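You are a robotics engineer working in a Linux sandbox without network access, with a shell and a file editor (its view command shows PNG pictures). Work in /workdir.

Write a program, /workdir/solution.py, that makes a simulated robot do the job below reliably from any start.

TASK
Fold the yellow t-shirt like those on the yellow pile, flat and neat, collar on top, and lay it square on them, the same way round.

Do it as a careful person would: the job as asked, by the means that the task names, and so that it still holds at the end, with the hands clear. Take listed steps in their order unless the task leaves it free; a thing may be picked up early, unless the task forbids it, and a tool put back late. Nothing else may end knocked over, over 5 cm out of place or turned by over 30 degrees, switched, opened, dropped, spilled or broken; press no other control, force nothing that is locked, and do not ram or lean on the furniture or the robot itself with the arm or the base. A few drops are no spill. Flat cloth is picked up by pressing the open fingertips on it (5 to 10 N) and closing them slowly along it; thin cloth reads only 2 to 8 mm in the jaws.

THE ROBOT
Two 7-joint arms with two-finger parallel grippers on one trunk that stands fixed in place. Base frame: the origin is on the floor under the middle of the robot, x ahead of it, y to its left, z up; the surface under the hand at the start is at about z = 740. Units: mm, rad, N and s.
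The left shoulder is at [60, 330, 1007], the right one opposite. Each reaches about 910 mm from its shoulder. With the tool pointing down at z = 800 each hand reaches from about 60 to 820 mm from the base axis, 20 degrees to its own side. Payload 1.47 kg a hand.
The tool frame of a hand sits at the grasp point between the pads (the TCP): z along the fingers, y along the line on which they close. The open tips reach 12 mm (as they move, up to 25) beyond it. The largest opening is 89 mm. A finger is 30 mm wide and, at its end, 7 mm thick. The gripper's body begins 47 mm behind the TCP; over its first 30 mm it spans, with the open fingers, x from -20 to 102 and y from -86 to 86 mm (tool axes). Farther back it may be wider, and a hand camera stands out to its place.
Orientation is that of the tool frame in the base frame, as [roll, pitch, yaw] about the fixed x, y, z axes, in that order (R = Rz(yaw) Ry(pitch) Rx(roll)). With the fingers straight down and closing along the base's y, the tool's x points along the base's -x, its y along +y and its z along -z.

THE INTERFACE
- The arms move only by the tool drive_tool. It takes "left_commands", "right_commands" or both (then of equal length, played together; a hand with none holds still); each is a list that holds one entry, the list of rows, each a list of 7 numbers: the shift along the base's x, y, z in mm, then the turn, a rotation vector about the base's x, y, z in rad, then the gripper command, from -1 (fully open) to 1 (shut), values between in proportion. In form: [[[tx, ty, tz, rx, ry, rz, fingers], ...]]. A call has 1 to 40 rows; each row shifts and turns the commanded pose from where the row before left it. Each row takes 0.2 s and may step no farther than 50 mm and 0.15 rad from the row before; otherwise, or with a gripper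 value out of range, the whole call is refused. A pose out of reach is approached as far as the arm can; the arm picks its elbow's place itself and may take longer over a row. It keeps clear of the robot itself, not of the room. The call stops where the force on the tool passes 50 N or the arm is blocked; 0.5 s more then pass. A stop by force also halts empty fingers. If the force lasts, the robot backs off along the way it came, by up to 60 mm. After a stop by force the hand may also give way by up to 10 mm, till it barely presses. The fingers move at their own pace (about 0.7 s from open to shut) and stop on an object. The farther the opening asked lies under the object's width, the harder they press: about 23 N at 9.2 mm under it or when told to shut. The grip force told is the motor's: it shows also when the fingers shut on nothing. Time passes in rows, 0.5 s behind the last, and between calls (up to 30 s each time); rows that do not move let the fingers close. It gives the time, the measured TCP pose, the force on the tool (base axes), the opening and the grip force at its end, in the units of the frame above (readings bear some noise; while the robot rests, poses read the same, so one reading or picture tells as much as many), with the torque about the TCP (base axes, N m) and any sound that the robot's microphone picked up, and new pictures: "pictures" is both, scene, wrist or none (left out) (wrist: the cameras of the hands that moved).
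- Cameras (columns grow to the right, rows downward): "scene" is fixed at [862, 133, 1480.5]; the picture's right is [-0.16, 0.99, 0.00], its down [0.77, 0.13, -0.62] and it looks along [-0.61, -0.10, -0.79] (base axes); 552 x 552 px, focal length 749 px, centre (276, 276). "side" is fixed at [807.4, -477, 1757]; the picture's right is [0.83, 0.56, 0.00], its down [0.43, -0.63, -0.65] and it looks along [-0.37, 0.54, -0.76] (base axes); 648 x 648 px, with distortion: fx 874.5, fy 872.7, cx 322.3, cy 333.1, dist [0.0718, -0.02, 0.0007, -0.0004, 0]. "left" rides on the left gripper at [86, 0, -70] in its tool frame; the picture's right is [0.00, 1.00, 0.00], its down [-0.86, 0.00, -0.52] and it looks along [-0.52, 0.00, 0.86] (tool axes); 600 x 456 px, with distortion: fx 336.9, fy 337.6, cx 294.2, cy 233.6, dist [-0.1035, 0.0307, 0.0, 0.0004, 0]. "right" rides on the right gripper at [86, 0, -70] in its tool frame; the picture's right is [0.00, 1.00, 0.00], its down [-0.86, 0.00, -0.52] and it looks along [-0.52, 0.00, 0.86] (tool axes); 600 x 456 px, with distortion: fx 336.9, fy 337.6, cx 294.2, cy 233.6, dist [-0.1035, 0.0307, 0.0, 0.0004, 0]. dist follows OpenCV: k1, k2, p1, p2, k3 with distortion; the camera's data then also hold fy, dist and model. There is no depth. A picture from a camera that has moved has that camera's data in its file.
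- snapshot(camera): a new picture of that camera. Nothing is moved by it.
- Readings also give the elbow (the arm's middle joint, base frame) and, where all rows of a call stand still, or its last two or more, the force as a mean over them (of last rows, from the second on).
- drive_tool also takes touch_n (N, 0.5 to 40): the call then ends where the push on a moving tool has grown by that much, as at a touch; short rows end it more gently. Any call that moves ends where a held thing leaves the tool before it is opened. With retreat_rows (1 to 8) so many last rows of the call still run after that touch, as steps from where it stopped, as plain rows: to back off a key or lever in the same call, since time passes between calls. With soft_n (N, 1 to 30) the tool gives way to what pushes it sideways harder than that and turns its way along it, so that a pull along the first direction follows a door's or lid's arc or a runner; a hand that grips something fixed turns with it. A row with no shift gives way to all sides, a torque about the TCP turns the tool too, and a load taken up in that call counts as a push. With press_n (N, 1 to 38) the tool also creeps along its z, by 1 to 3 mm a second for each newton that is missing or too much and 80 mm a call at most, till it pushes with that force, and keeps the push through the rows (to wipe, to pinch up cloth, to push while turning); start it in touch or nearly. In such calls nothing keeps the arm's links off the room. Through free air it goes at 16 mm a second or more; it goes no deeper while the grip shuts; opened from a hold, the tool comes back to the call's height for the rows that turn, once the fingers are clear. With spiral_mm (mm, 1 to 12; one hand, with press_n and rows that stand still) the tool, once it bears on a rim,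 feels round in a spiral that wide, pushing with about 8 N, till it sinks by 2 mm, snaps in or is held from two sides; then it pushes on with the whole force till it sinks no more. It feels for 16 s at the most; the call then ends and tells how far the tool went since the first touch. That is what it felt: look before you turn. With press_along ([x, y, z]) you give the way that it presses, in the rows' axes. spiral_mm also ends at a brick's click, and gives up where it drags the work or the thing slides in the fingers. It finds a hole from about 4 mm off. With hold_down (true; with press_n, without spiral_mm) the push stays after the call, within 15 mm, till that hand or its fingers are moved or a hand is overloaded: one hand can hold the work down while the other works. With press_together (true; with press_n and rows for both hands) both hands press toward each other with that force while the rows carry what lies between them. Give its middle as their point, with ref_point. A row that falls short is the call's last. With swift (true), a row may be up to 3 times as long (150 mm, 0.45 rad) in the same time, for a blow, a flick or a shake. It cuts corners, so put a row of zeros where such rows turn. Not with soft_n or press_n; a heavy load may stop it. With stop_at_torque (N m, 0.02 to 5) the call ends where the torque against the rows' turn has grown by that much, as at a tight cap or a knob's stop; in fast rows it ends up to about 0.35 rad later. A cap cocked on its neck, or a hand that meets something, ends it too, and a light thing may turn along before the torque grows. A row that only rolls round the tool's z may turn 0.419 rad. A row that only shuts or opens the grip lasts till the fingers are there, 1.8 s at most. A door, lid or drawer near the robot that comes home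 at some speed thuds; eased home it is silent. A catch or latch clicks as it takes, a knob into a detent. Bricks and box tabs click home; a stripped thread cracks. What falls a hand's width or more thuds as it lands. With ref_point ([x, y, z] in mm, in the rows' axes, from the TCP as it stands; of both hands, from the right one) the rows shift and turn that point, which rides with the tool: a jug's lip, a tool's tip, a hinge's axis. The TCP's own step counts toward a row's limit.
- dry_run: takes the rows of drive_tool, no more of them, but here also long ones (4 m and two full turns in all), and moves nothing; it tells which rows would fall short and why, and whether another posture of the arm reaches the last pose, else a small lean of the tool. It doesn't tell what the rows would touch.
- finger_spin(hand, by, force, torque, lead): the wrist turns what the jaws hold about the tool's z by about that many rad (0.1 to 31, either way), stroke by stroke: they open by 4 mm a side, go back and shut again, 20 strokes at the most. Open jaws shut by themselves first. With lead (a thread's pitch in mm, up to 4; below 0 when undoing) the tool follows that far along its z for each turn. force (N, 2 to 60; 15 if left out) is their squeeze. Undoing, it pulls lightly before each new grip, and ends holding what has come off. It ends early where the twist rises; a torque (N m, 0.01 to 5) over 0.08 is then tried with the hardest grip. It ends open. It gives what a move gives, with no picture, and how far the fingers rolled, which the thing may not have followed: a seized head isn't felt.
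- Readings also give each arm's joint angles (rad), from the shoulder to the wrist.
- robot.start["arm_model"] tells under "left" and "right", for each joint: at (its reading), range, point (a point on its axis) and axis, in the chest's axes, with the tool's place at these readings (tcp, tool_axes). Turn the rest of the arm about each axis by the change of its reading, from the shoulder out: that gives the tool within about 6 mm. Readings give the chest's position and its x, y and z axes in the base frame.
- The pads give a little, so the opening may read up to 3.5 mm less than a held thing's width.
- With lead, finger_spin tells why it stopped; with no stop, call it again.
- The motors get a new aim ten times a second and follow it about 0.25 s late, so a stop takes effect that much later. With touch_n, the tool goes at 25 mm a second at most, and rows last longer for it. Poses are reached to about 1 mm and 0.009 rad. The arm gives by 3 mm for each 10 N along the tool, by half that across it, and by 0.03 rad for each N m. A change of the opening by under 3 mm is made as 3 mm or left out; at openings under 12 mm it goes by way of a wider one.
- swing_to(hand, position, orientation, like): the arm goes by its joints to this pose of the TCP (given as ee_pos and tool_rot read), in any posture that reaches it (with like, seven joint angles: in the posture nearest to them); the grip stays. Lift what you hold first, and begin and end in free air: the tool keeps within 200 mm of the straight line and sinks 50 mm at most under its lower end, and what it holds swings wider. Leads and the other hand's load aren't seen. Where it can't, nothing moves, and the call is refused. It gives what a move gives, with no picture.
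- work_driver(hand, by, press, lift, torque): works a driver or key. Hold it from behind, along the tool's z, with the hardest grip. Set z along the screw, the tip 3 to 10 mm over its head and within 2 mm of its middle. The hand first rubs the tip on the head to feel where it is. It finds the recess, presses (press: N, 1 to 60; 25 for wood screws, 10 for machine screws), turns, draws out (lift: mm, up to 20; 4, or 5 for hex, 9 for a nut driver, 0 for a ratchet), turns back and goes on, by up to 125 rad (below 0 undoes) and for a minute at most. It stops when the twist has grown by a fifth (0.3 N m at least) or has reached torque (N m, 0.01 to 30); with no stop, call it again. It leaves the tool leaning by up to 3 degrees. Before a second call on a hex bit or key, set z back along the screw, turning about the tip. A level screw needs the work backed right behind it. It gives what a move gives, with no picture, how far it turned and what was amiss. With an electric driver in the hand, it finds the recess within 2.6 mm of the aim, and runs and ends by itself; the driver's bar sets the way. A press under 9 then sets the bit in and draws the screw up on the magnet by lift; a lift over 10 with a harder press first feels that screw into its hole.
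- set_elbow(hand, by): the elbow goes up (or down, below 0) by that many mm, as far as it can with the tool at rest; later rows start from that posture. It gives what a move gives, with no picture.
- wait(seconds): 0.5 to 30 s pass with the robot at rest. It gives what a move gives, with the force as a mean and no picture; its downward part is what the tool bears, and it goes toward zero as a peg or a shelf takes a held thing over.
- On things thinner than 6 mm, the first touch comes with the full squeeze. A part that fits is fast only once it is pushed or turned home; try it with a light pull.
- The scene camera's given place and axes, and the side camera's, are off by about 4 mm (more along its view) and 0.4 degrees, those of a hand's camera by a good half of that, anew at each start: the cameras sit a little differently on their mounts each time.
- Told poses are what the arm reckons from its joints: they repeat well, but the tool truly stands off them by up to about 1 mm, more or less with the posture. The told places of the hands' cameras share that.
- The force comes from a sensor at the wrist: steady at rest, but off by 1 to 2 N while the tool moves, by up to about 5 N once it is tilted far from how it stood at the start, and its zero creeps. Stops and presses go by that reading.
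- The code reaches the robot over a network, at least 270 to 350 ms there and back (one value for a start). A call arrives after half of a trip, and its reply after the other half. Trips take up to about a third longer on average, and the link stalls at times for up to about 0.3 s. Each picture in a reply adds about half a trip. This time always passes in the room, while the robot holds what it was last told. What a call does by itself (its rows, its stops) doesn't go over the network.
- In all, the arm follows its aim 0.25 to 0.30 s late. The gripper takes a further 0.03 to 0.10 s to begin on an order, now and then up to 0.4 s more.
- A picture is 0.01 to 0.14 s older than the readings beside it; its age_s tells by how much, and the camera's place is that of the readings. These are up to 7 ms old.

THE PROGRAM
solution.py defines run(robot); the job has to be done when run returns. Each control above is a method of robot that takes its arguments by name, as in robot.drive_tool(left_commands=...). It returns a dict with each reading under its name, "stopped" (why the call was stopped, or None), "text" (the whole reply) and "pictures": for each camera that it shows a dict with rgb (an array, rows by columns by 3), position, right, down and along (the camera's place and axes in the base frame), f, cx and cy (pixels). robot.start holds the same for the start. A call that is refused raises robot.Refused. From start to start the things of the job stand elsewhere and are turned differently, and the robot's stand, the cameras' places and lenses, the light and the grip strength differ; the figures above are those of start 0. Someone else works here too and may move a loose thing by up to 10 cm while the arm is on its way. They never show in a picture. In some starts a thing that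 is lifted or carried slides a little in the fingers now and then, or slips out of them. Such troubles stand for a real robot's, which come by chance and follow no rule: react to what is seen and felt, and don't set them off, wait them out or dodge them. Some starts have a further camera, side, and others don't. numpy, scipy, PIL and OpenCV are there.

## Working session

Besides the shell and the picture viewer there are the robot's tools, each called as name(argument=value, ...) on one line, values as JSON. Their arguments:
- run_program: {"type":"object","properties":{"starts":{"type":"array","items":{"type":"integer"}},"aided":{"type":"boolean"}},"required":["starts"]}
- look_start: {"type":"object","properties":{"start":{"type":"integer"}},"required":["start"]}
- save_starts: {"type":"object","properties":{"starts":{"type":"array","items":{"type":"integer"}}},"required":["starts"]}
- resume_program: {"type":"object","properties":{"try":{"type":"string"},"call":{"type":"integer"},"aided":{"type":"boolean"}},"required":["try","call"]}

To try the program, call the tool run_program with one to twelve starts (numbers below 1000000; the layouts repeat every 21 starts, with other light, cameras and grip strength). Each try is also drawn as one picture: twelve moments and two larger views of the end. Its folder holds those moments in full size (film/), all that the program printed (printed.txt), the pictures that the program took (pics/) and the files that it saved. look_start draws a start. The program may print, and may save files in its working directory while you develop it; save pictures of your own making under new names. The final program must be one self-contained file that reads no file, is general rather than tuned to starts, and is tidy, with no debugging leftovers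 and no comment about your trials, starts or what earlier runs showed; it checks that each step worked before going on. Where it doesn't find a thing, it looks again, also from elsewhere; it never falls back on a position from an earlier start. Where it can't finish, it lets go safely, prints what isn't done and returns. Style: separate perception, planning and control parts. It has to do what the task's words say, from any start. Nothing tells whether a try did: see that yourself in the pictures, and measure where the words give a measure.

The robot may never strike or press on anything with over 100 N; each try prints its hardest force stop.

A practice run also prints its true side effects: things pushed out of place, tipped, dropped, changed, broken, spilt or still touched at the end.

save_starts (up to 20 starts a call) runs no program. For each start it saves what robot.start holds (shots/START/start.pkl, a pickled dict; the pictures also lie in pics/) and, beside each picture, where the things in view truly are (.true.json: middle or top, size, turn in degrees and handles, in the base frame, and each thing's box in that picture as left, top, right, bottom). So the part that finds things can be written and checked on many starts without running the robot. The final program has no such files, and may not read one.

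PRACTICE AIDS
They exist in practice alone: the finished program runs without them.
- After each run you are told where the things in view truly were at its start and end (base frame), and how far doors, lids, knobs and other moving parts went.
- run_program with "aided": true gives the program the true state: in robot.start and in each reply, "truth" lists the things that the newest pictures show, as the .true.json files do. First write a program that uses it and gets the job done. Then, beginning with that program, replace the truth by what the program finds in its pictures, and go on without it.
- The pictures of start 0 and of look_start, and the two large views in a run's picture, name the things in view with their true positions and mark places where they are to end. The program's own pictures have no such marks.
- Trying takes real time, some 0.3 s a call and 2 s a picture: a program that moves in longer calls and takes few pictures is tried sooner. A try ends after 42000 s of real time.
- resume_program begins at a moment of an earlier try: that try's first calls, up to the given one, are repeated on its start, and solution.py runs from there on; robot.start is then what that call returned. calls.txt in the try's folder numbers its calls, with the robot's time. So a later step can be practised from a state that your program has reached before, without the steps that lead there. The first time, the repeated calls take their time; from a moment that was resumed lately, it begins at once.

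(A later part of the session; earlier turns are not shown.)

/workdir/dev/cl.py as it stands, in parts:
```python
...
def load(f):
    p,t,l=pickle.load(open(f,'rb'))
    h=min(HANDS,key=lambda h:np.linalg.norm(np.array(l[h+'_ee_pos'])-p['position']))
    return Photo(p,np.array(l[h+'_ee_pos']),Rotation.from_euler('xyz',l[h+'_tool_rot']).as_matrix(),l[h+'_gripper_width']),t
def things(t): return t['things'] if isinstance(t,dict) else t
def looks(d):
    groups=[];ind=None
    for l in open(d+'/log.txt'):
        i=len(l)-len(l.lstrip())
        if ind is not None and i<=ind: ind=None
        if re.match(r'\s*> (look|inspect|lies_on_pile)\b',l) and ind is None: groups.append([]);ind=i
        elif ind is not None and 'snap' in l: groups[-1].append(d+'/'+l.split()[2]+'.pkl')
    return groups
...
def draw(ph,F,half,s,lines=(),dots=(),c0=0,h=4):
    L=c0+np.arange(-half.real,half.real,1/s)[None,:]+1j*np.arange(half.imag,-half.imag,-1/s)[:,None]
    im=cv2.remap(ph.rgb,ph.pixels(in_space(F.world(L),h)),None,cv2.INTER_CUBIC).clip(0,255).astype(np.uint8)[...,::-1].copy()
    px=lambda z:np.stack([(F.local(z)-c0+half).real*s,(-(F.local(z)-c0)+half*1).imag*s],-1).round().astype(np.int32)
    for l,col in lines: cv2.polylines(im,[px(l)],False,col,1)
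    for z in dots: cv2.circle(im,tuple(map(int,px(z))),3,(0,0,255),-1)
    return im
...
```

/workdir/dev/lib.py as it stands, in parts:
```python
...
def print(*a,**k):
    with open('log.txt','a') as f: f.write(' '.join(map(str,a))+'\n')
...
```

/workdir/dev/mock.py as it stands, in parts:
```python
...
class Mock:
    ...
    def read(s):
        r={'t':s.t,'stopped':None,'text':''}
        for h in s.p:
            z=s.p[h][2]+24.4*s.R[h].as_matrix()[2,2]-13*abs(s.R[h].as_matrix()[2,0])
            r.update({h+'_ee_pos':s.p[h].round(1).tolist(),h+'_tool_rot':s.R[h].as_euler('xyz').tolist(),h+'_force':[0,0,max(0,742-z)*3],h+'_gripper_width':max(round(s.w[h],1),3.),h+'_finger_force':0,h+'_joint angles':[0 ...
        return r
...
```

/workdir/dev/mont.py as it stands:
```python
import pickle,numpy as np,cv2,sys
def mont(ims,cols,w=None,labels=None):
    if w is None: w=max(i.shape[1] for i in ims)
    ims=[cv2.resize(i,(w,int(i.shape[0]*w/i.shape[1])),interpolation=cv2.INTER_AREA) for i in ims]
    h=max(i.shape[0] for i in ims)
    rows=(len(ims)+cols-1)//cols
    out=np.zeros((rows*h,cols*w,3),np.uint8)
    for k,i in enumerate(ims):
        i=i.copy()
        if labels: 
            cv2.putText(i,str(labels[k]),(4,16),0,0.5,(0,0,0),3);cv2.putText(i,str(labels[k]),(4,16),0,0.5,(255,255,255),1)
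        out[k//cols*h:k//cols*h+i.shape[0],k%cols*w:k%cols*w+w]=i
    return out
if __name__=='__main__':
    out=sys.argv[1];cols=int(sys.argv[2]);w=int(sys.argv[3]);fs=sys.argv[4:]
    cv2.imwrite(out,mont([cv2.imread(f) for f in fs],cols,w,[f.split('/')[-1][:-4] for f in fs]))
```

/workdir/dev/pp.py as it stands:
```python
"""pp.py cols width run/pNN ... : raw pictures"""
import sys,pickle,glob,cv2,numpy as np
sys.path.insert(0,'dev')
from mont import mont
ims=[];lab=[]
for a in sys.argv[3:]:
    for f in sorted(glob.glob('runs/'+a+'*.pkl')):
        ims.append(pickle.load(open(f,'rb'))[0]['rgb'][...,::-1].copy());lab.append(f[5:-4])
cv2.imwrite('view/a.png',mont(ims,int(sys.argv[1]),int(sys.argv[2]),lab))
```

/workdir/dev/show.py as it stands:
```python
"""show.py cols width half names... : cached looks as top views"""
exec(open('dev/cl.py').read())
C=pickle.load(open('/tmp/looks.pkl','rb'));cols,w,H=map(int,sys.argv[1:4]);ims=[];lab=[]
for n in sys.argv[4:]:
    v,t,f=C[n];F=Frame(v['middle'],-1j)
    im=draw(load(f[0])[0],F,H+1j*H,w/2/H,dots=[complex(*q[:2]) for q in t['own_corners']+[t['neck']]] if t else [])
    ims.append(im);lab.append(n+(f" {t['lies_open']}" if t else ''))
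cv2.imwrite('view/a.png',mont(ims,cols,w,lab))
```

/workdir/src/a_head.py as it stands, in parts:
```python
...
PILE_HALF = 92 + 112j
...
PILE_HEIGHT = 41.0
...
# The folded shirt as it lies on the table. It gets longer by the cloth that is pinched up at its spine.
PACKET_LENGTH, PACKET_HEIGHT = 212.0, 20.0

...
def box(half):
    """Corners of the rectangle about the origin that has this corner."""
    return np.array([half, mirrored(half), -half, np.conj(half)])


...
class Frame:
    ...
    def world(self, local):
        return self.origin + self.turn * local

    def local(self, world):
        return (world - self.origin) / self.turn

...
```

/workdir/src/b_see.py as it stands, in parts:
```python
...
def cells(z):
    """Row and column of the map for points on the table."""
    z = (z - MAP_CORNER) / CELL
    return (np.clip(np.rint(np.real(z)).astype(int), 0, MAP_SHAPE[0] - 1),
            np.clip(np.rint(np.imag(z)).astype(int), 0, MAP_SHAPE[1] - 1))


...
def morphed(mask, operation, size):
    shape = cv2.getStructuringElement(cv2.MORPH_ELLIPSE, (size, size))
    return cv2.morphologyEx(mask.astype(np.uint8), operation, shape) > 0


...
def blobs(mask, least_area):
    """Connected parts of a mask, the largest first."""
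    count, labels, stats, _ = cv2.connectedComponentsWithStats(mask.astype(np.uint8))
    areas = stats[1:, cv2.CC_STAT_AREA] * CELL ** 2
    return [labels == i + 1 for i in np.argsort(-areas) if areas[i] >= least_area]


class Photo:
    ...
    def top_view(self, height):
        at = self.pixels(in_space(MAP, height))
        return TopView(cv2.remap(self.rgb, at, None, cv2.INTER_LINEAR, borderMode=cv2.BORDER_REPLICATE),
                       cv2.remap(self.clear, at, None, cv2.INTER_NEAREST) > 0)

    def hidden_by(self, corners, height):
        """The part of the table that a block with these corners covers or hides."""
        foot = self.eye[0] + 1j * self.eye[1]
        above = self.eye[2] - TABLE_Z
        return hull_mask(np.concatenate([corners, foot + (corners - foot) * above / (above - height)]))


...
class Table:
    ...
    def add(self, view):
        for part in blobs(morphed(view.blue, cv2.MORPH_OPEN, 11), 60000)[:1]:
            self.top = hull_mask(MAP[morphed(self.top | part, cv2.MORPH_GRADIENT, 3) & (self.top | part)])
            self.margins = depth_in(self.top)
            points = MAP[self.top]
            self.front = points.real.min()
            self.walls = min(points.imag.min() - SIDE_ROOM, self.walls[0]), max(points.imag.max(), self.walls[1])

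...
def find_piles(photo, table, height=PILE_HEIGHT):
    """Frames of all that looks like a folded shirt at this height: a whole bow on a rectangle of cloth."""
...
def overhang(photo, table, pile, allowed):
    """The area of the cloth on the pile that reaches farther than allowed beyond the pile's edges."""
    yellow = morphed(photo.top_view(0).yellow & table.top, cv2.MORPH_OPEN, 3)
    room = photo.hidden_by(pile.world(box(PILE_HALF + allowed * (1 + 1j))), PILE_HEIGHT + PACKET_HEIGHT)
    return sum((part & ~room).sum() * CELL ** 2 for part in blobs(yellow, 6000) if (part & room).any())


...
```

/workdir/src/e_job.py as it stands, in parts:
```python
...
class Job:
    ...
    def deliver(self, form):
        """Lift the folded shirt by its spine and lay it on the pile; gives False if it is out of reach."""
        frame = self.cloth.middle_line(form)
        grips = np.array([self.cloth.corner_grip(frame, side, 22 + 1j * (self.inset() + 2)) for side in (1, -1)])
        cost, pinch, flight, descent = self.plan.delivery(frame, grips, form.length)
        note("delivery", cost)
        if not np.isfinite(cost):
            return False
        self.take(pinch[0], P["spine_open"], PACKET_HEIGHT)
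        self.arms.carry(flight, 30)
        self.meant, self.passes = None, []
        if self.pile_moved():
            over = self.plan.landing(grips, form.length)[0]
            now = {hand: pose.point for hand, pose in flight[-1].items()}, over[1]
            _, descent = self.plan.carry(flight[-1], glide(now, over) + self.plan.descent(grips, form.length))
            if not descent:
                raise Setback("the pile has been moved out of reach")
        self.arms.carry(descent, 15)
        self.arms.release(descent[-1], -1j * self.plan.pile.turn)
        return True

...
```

View /workdir/view/a.png

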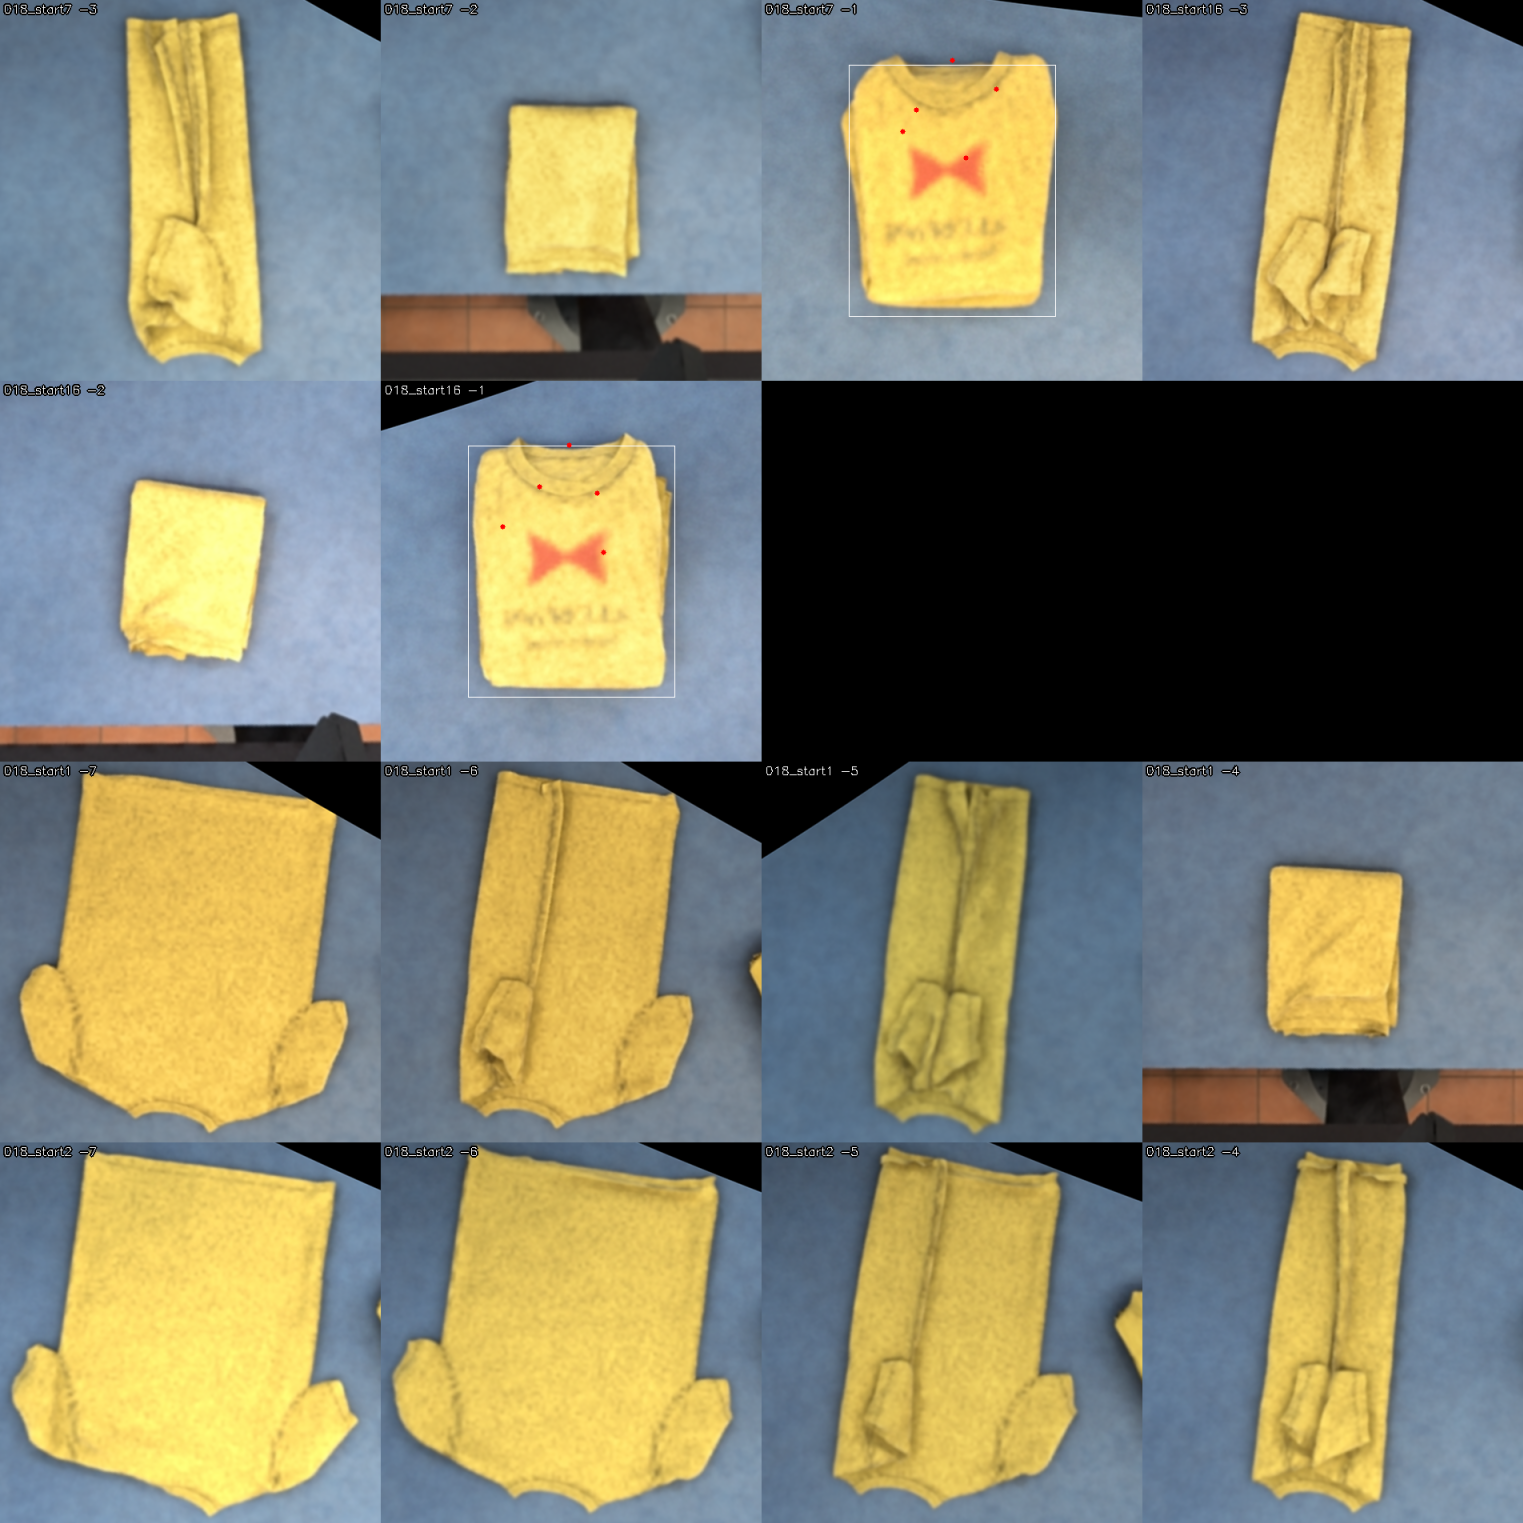

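```bash
cd /workdir && cat > dev/stack.py <<'E'
import cv2,numpy as np,sys
ims=[cv2.imread(f'/workdir/view/{n}.png') for n in sys.argv[1:]];w=max(i.shape[1] for i in ims)
cv2.imwrite('/workdir/view/a.png',np.vstack([np.pad(i,((0,0),(0,w-i.shape[1]),(0,0))) for i in ims]))
E
python dev/show.py 6 300 300 018/2/7 018/8/4 018/8/5 018/8/6 018/8/7 018/8/8 018/13/5 018/13/6 018/13/7 018/13/8 018/13/9 018/2/9 && cp view/a.png view/b.png && python dev/pp.py 3 500 $(grep -A8 "> lies_on_pile" runs/018_start1/log.txt | grep snap | awk '{print "018_start1/"$3}') 018_start16/p05 && python dev/stack.py b a
```

```text
(no output)
```

View /workdir/view/a.png

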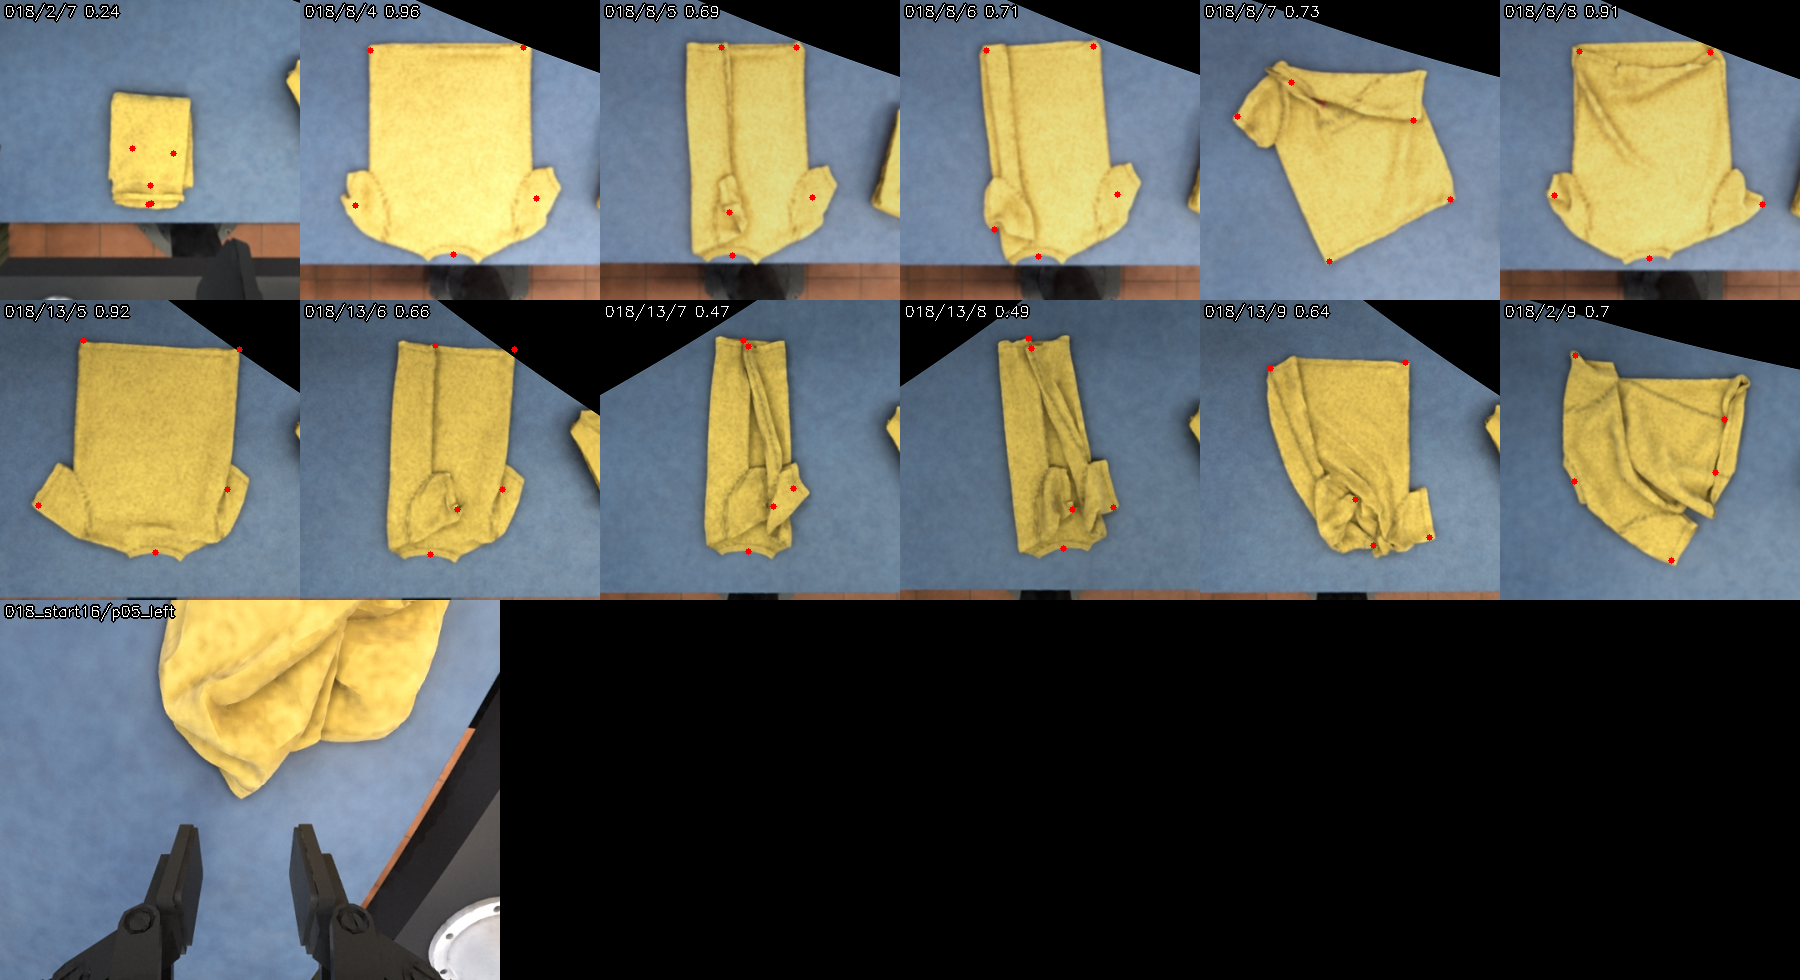

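```bash
cd /workdir && grep -B3 -A14 "lies_on_pile" runs/018_start1/log.txt | cut -c1-150 | head -30; grep -hE -B3 "passed its limit" runs/0{08,09,10,11,12,13,14,15,16}_start*/log.txt | cut -c1-330 | head -40
```

```text
  #158 drive3 t=390.3/1955 l:[ 375.7 -288.2  834.7]F[-0.6 -0.1  0.3]w34.6 J[-0.1  1.1  0.6 -1. ] ey133 r:[ 422.  -422.7  830.5]F[0.  0.4 0.4]w33.5 J[2
  #159 drive6 t=392.6/1972 l:[ 346.8 -301.6  944.1]F[-0.3 -0.3  0.3]w34.6 J[-0.2  0.9  0.7 -0.7] ey159 r:[ 392.  -435.3  942.4]F[-0.3  0.7  0.2]w33.5 
< deliver True
> lies_on_pile
  swivel -115.67
  #160 set_e0 t=394.0/1973 r:[ 392.3 -435.2  942.2]F[-0.4  0.4  0.2]w33.5 J[ 2.6 -0.1  1.1  0.9] ey-371  right hand out of reach, approached as far as
  swivel -63.35
  #161 drive16 t=398.9/1976 l:[ 358.4  329.3 1145.7]F[-0.6 -0.2 -0.1]w88.9 J[-0.4 -0.3  1.6  0.3] ey443 r:[ 428.8 -329.9 1087.9]F[-0.4  0.2  0.3]w88.9
  #162 swing0 t=403.4/1980 r:[ 428.1 -330.  1087.6]F[-0.6  0.3  0.3]w88.9 J[ 0.7  0.6  1.3 -0.5] ey-149  
  swivel 181.24
  #163 set_e0 t=405.3/1981 r:[ 428.4 -330.3 1087.3]F[-0.6  0.3  0.3]w88.9 J[ 0.1  0.1  1.1 -0.1] ey-312  right hand out of reach, approached as far as
  swivel 18.56
  #164 drive1 t=406.4/1982 r:[ 428.3 -330.  1087.8]F[-0.5  0.5  0.3]w88.9 J[ 0.1  0.1  1.1 -0.1] ey-311  
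  #165 snap p40_right open=0.26
  swivel 112.12
  #166 set_e0 t=408.3/1984 l:[ 358.   328.4 1145.8]F[-0.6  0.3 -0.3]w88.9 J[-0.3 -0.2  1.6  0.3] ey421  left hand out of reach, approached as far as t
  swivel 90.23
  #167 drive3 t=409.9/1985 l:[ 357.7  330.  1145.9]F[-0.5 -0.1 -0.3]w88.9 J[-0.3 -0.2  1.6  0.3] ey421 r:[ 429.4 -330.3 1216.9]F[-0.7  0.1 -0.2]w88.9 
  #168 drive1 t=411.0/1986 r:[ 429.5 -330.3 1216.5]F[-0.6  0.1 -0.1]w88.9 J[ 0.1  0.1  1.5 -0. ] ey-315  
  #169 snap p41_right open=0.26
< lies_on_pile False
#170 snap p42_scene open=0.26
TRUTH corners (77,128) (-85,116) (-65,-102) (77,-82) own (-51,83) (40,83) (47,49) (-62,47) neck (-8,117) top 821.00
> take_off_pile
  > fetch [(472,-330) (519,-311) (426,-349)] 41.00
    #171 drive15 t=416.8/1990 l:[ 451.  -293.   979.6]F[-0.3  0.   0. ]w40.0 J[ 0.1 -0.1  0.7  0. ] ey161 r:[ 357.5 -329.8 1146. ]F[-0.6  0.3  0.1]w40
    #172 drive2 t=418.9/1992 l:[ 465.1 -320.5  917.9]F[-0.2 -0.4 -0.1]w40.0 J[ 0.1 -0.1  0.6  0. ] ey130  
    #173 drive1 t=420.8/1993 l:[ 466.6 -320.9  880. ]F[-0.2  0.  -0.2]w40.0 J[ 0.1 -0.1  0.5  0. ] ey123  
    #174 drive5 t=424.3/2009 l:[ 465.4 -318.9  832. ]F[-0.2 -0.2 -0.3]w40.0 J[ 0.1 -0.1  0.4  0.1] ey115  
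    #175 drive12 t=434.1/2150 l:[ 466.1 -320.3  819.1]F[-0.9 -0.5  6. ]w7.2 J[ 0.1 -0.1  0.4  0.1] ey112  
    #21 drive2 t=38.9/321 l:[287.3  69.7 766. ]F[-7.3  7.  22.5]w47.5 r:[471.5 -44.  767.2]F[ 1.1 -0.1  6.6]w43.6  
    #22 drive2 t=40.9/373 l:[288.2  71.1 767.8]F[0.3 0.1 0. ]w44.5 r:[471.4 -44.  767.7]F[-0.3 -0.8  2.7]w42.8 STOP stopped in row 2 (left hand): the held thing left the tool; the commanded pose is now the measured one 
    #23 drive2 t=42.4/407 l:[288.   70.4 765.9]F[-6.7  5.7 19.3]w46.8 r:[471.6 -43.1 767.7]F[ 0.  -1.   3.9]w42.8  
    #24 drive1 t=43.8/443 l:[287.5  65.6 767.3]F[-8.3  3.  21.6]w32.0 r:[472.5 -40.7 769.5]F[0.1 0.4 2. ]w6.8 STOP stopped in row 1 (left hand): the force on the tool passed its limit at 64 N (the readings are from after the stop); the commanded pose is now the measured one 
--
      changed 0.00
      #15 drive2 t=23.8/24 l:[287.8  70.1 820.4]F[ 0.   0.1 -0.3]w44.8 r:[470.7 -44.8 819.4]F[0.5 0.6 0.2]w45.2  
      #16 drive5 t=26.5/54 l:[288.1  70.7 774.6]F[ 0.2  0.  -0.3]w44.8 r:[470.6 -44.4 774.5]F[-0.1 -0.1  0. ]w45.2  
      #17 drive10 t=29.8/115 l:[287.   67.8 767.9]F[-6.6  2.6 13. ]w26.5 r:[472.5 -42.6 769. ]F[0.  0.4 2. ]w26.5 STOP stopped in row 7 (left hand): the force on the tool passed its limit at 88 N (the readings are from after the stop); the commanded pose is now the measured one 
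--
      changed 0.00
      #32 drive2 t=54.3/235 l:[286.   74.2 819.4]F[-0.4  0.1 -0.4]w45.2 r:[477.3 -46.5 819.1]F[-0.1  0.2 -0.3]w44.8  
      #33 drive5 t=56.9/251 l:[286.2  73.8 774.7]F[ 0.2  0.  -0.1]w45.2 r:[475.8 -46.2 774.4]F[-0.1  0.   0. ]w44.8  
      #34 drive10 t=61.6/323 l:[286.9  71.7 767.7]F[-5.8  3.4 14.1]w7.2 r:[478.3 -45.4 769.6]F[-0.1 -0.1  0.8]w7.9 STOP stopped in row 9 (left hand): the force on the tool passed its limit at 67 N (the readings are from after the stop); the commanded pose is now the measured one 
```

```bash
cd /workdir && cat > dev/top.py <<'E'
"""top.py run_start... : close view of the packet on the pile with truth"""
exec(open('dev/cl.py').read())
ims=[];lab=[]
for d in sys.argv[1:]:
    d='runs/'+d;T,_=world(d);txt=open(d+'/log.txt').read().split('\n')
    for i,l in enumerate(txt):
        if not re.match(r'\s*> lies_on_pile',l): continue
        f=next(x.split()[2] for x in txt[i:] if 'snap' in x);ph,t=load(f'{d}/{f}.pkl')
        j=max(k for k in range(i) if '> find_pile' in txt[k]);g=next(x.split()[2] for x in txt[j:] if 'snap' in x)
        pile=find_piles(load(f'{d}/{g}.pkl')[0],T)[0]
        s=[x for x in things(t or []) if 'school' in x['name']]
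        H=PILE_HEIGHT+PACKET_HEIGHT;view=ph.top_view(H)
        bows=[b.sum()*4 for b in blobs(morphed(view.red&T.top,cv2.MORPH_CLOSE,3),300)]
        tops=[(np.round(pile.local(x.origin)),round(float(np.degrees(np.angle(x.turn/pile.turn))),1)) for x in find_piles(ph,T,H)]
        print(d[5:],f,'bows',bows,tops,'over',[overhang(ph,T,pile,a) for a in (0,5,10,15)],'eye',np.round(pile.local(complex(*ph.eye[:2]))),s and s[0]['top_z'])
        rim=np.append(box(PILE_HALF),PILE_HALF)
        ims.append(draw(ph,pile,150+150j,1.3,[(pile.world(rim),(255,255,255))],h=70,dots=[complex(*q[:2]) for q in s[0]['own_corners']+[s[0]['neck']]+s[0]['corners']] if s else []));lab.append(d[5:]+' '+f[:3])
cv2.imwrite('view/a.png',mont(ims,5,380,lab))
E
sed -i 's/PACKET_LENGTH, PACKET_HEIGHT = 212.0, 20.0/PACKET_LENGTH, PACKET_HEIGHT = 212.0, 33.0/' src/a_head.py; sed -i 's/P\["spine_open"\], PACKET_HEIGHT)/P["spine_open"], 20.0)/' src/e_job.py; python dev/top.py 018_start1 018_start7 018_start16 016_start1 016_start7 016_start17
```

```text
018_start1 p40_right bows [np.int64(1280)] [] over [np.float64(308.0), np.float64(0.0), np.float64(0.0), np.float64(0.0)] eye (4+17j) 821.0
018_start7 p35_right bows [np.int64(1288), np.int64(348)] [] over [np.float64(228.0), np.float64(0.0), np.float64(0.0), np.float64(0.0)] eye 2j 821.0
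018_start16 p37_right bows [np.int64(1324), np.int64(956), np.int64(476), np.int64(380), np.int64(352), np.int64(332)] [] over [np.float64(40.0), np.float64(0.0), np.float64(0.0), np.float64(0.0)] eye (1+0j) 823.0
016_start1 p33_right bows [np.int64(1164)] [(np.complex128(3-2j), 0.5)] over [np.float64(4184.0), np.float64(2004.0), np.float64(492.0), np.float64(80.0)] eye (4+16j) 815.0
016_start7 p57_right bows [np.int64(2892), np.int64(1496), np.int64(1224), np.int64(760)] [(np.complex128(-1+10j), 3.8)] over [np.float64(4248.0), np.float64(2048.0), np.float64(812.0), np.float64(268.0)] eye (1+2j) 818.0
016_start17 p45_right bows [np.int64(1244)] [(np.complex128(20+5j), -1.3)] over [np.float64(3696.0), np.float64(1440.0), np.float64(492.0), np.float64(64.0)] eye (2+2j) 819.0
```

View /workdir/view/a.png

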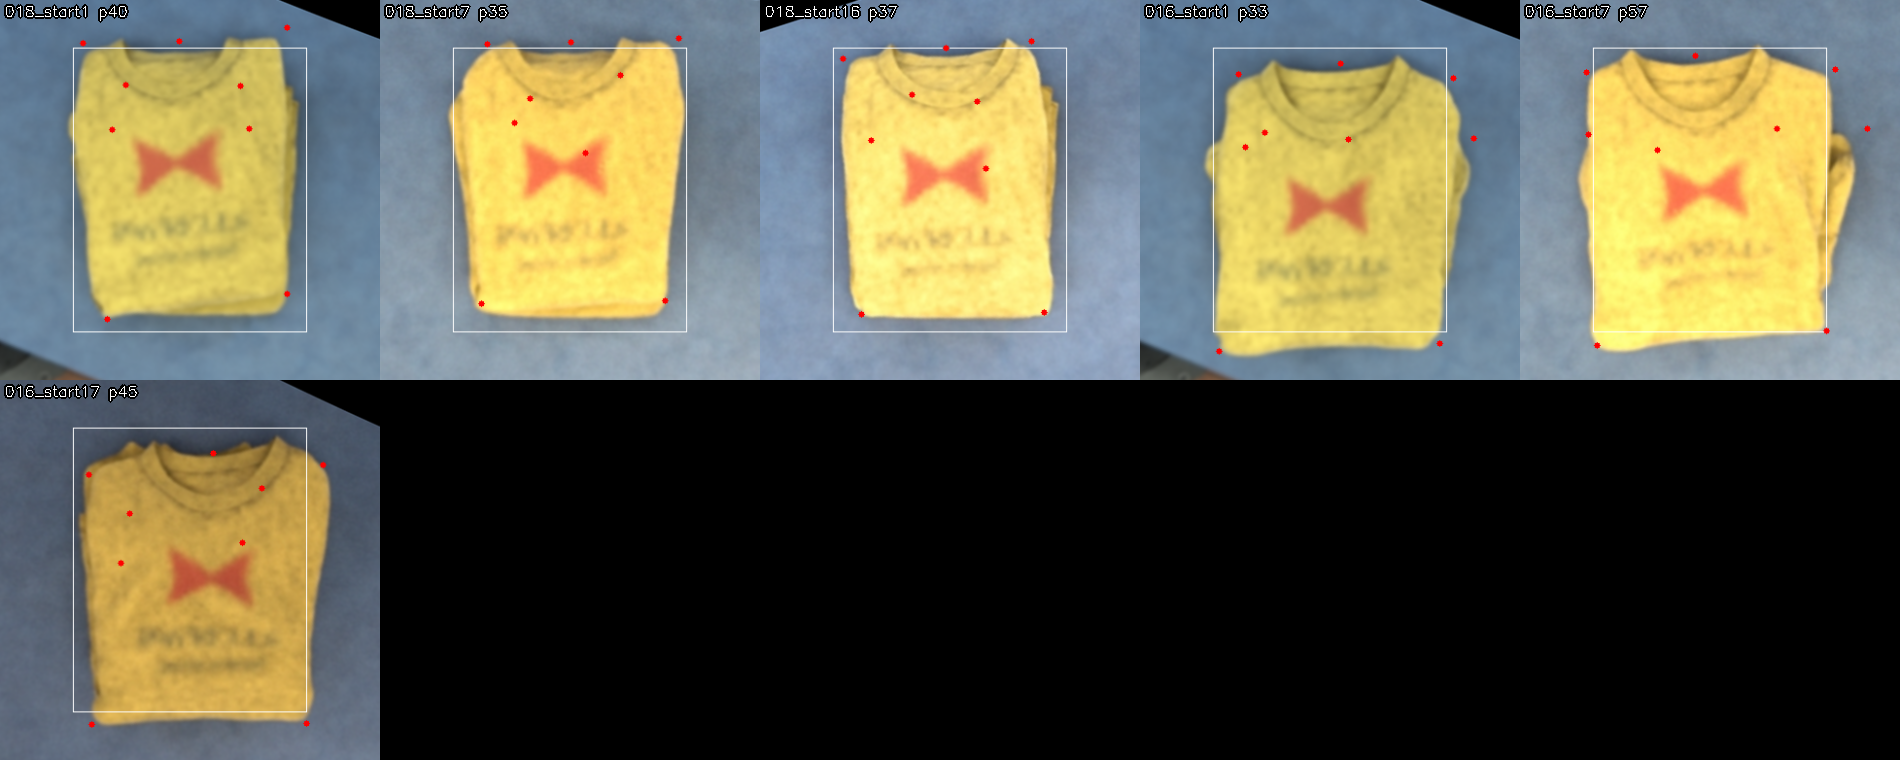

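```bash
cd /workdir && cat > /tmp/c1.py <<'E'
exec(open('dev/cl.py').read())
seen=set()
for d in sorted(glob.glob('runs/01[0-8]_start*'))[::-1]:
    k=d.split('start')[1]
    if k in seen: continue
    try: T,pile=world(d)
    except Exception: continue
    if pile is None: continue
    seen.add(k);out=[]
    txt=open(d+'/log.txt').read().split('\n')
    js=[j for j,l in enumerate(txt) if '> find_pile' in l][:1]
    for j in js:
        g=next(x.split()[2] for x in txt[j:] if 'snap' in x);ph=load(f'{d}/{g}.pkl')[0];v=ph.top_view(41)
        r,gg,b=np.moveaxis(v.rgb,-1,0)+1;gr=gg/r
        bow=gr[cells(pile.world(np.array([18,22,26,-24,-28,-32])[:,None]+1j*np.arange(-16,-5,2)))]
        out.append(f'{g} bow {np.median(bow):.2f} usual {np.median(gr[v.yellow]):.2f} r {np.median(r[v.yellow]):.0f}')
    lo=[];us=[];ar=[]
    for L in looks(d):
        if not L: continue
        ph=load(L[0])[0];v=ph.top_view(4);r,gg,b=np.moveaxis(v.rgb,-1,0)+1;gr=gg/r
        m=v.seen&(v.warmth>.15)&(r>45)&(T.margins>12)&~ph.hidden_by(pile.world(box(PILE_HALF+12+12j)),41)
        if m.sum()<3000 or (gr[m]<.58).sum()>10: continue
        lo.append(np.percentile(gr[m],.2));us.append(np.median(gr[m]));ar.append((v.red&m).sum()*4)
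    print(d[5:],*out,'| low',np.round(min(lo),2) if lo else '', 'usual',np.round([min(us),max(us)],2) if us else '','false red',max(ar+[0]))
E
python /tmp/c1.py
```

```text
018_start8 p03_right bow 0.48 usual 0.83 r 255 | low 0.81 usual [0.87 0.92] false red 0
018_start7 p03_right bow 0.50 usual 0.86 r 254 | low 0.79 usual [0.83 0.92] false red 0
018_start2 p03_right bow 0.48 usual 0.85 r 191 | low 0.77 usual [0.86 0.88] false red 0
018_start16 p03_right bow 0.52 usual 0.90 r 255 | low 0.76 usual [0.85 0.98] false red 0
018_start13 p03_right bow 0.50 usual 0.87 r 213 | low 0.8 usual [0.85 0.86] false red 0
018_start1 p03_right bow 0.53 usual 0.90 r 207 | low 0.71 usual [0.82 0.9 ] false red 40
016_start9 p03_right bow 0.49 usual 0.85 r 232 | low 0.75 usual [0.88 1.  ] false red 8
016_start6 p03_right bow 0.48 usual 0.84 r 205 | low 0.8 usual [0.87 0.87] false red 0
016_start5 p03_right bow 0.50 usual 0.87 r 207 | low 0.81 usual [0.87 0.87] false red 0
016_start3 p03_right bow 0.49 usual 0.87 r 182 | low 0.77 usual [0.82 0.83] false red 0
016_start19 p03_left bow 0.51 usual 0.86 r 185 | low 0.81 usual [0.86 0.86] false red 0
016_start18 p03_right bow 0.51 usual 0.87 r 220 | low 0.81 usual [0.87 0.87] false red 0
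016_start17 p03_right bow 0.46 usual 0.80 r 194 | low 0.76 usual [0.8 0.8] false red 0
016_start14 p03_right bow 0.52 usual 0.88 r 254 | low 0.8 usual [0.85 0.85] false red 0
016_start10 p03_right bow 0.50 usual 0.87 r 238 | low 0.8 usual [0.86 0.86] false red 0
015_start12 p03_left bow 0.48 usual 0.82 r 213 | low  usual  false red 0
014_start4 p03_right bow 0.46 usual 0.83 r 190 | low 0.79 usual [0.83 0.83] false red 0
014_start15 p03_right bow 0.46 usual 0.82 r 194 | low 0.78 usual [0.82 0.85] false red 0
014_start0 p04_right bow 0.50 usual 0.87 r 226 | low 0.76 usual [0.82 0.82] false red 0
```

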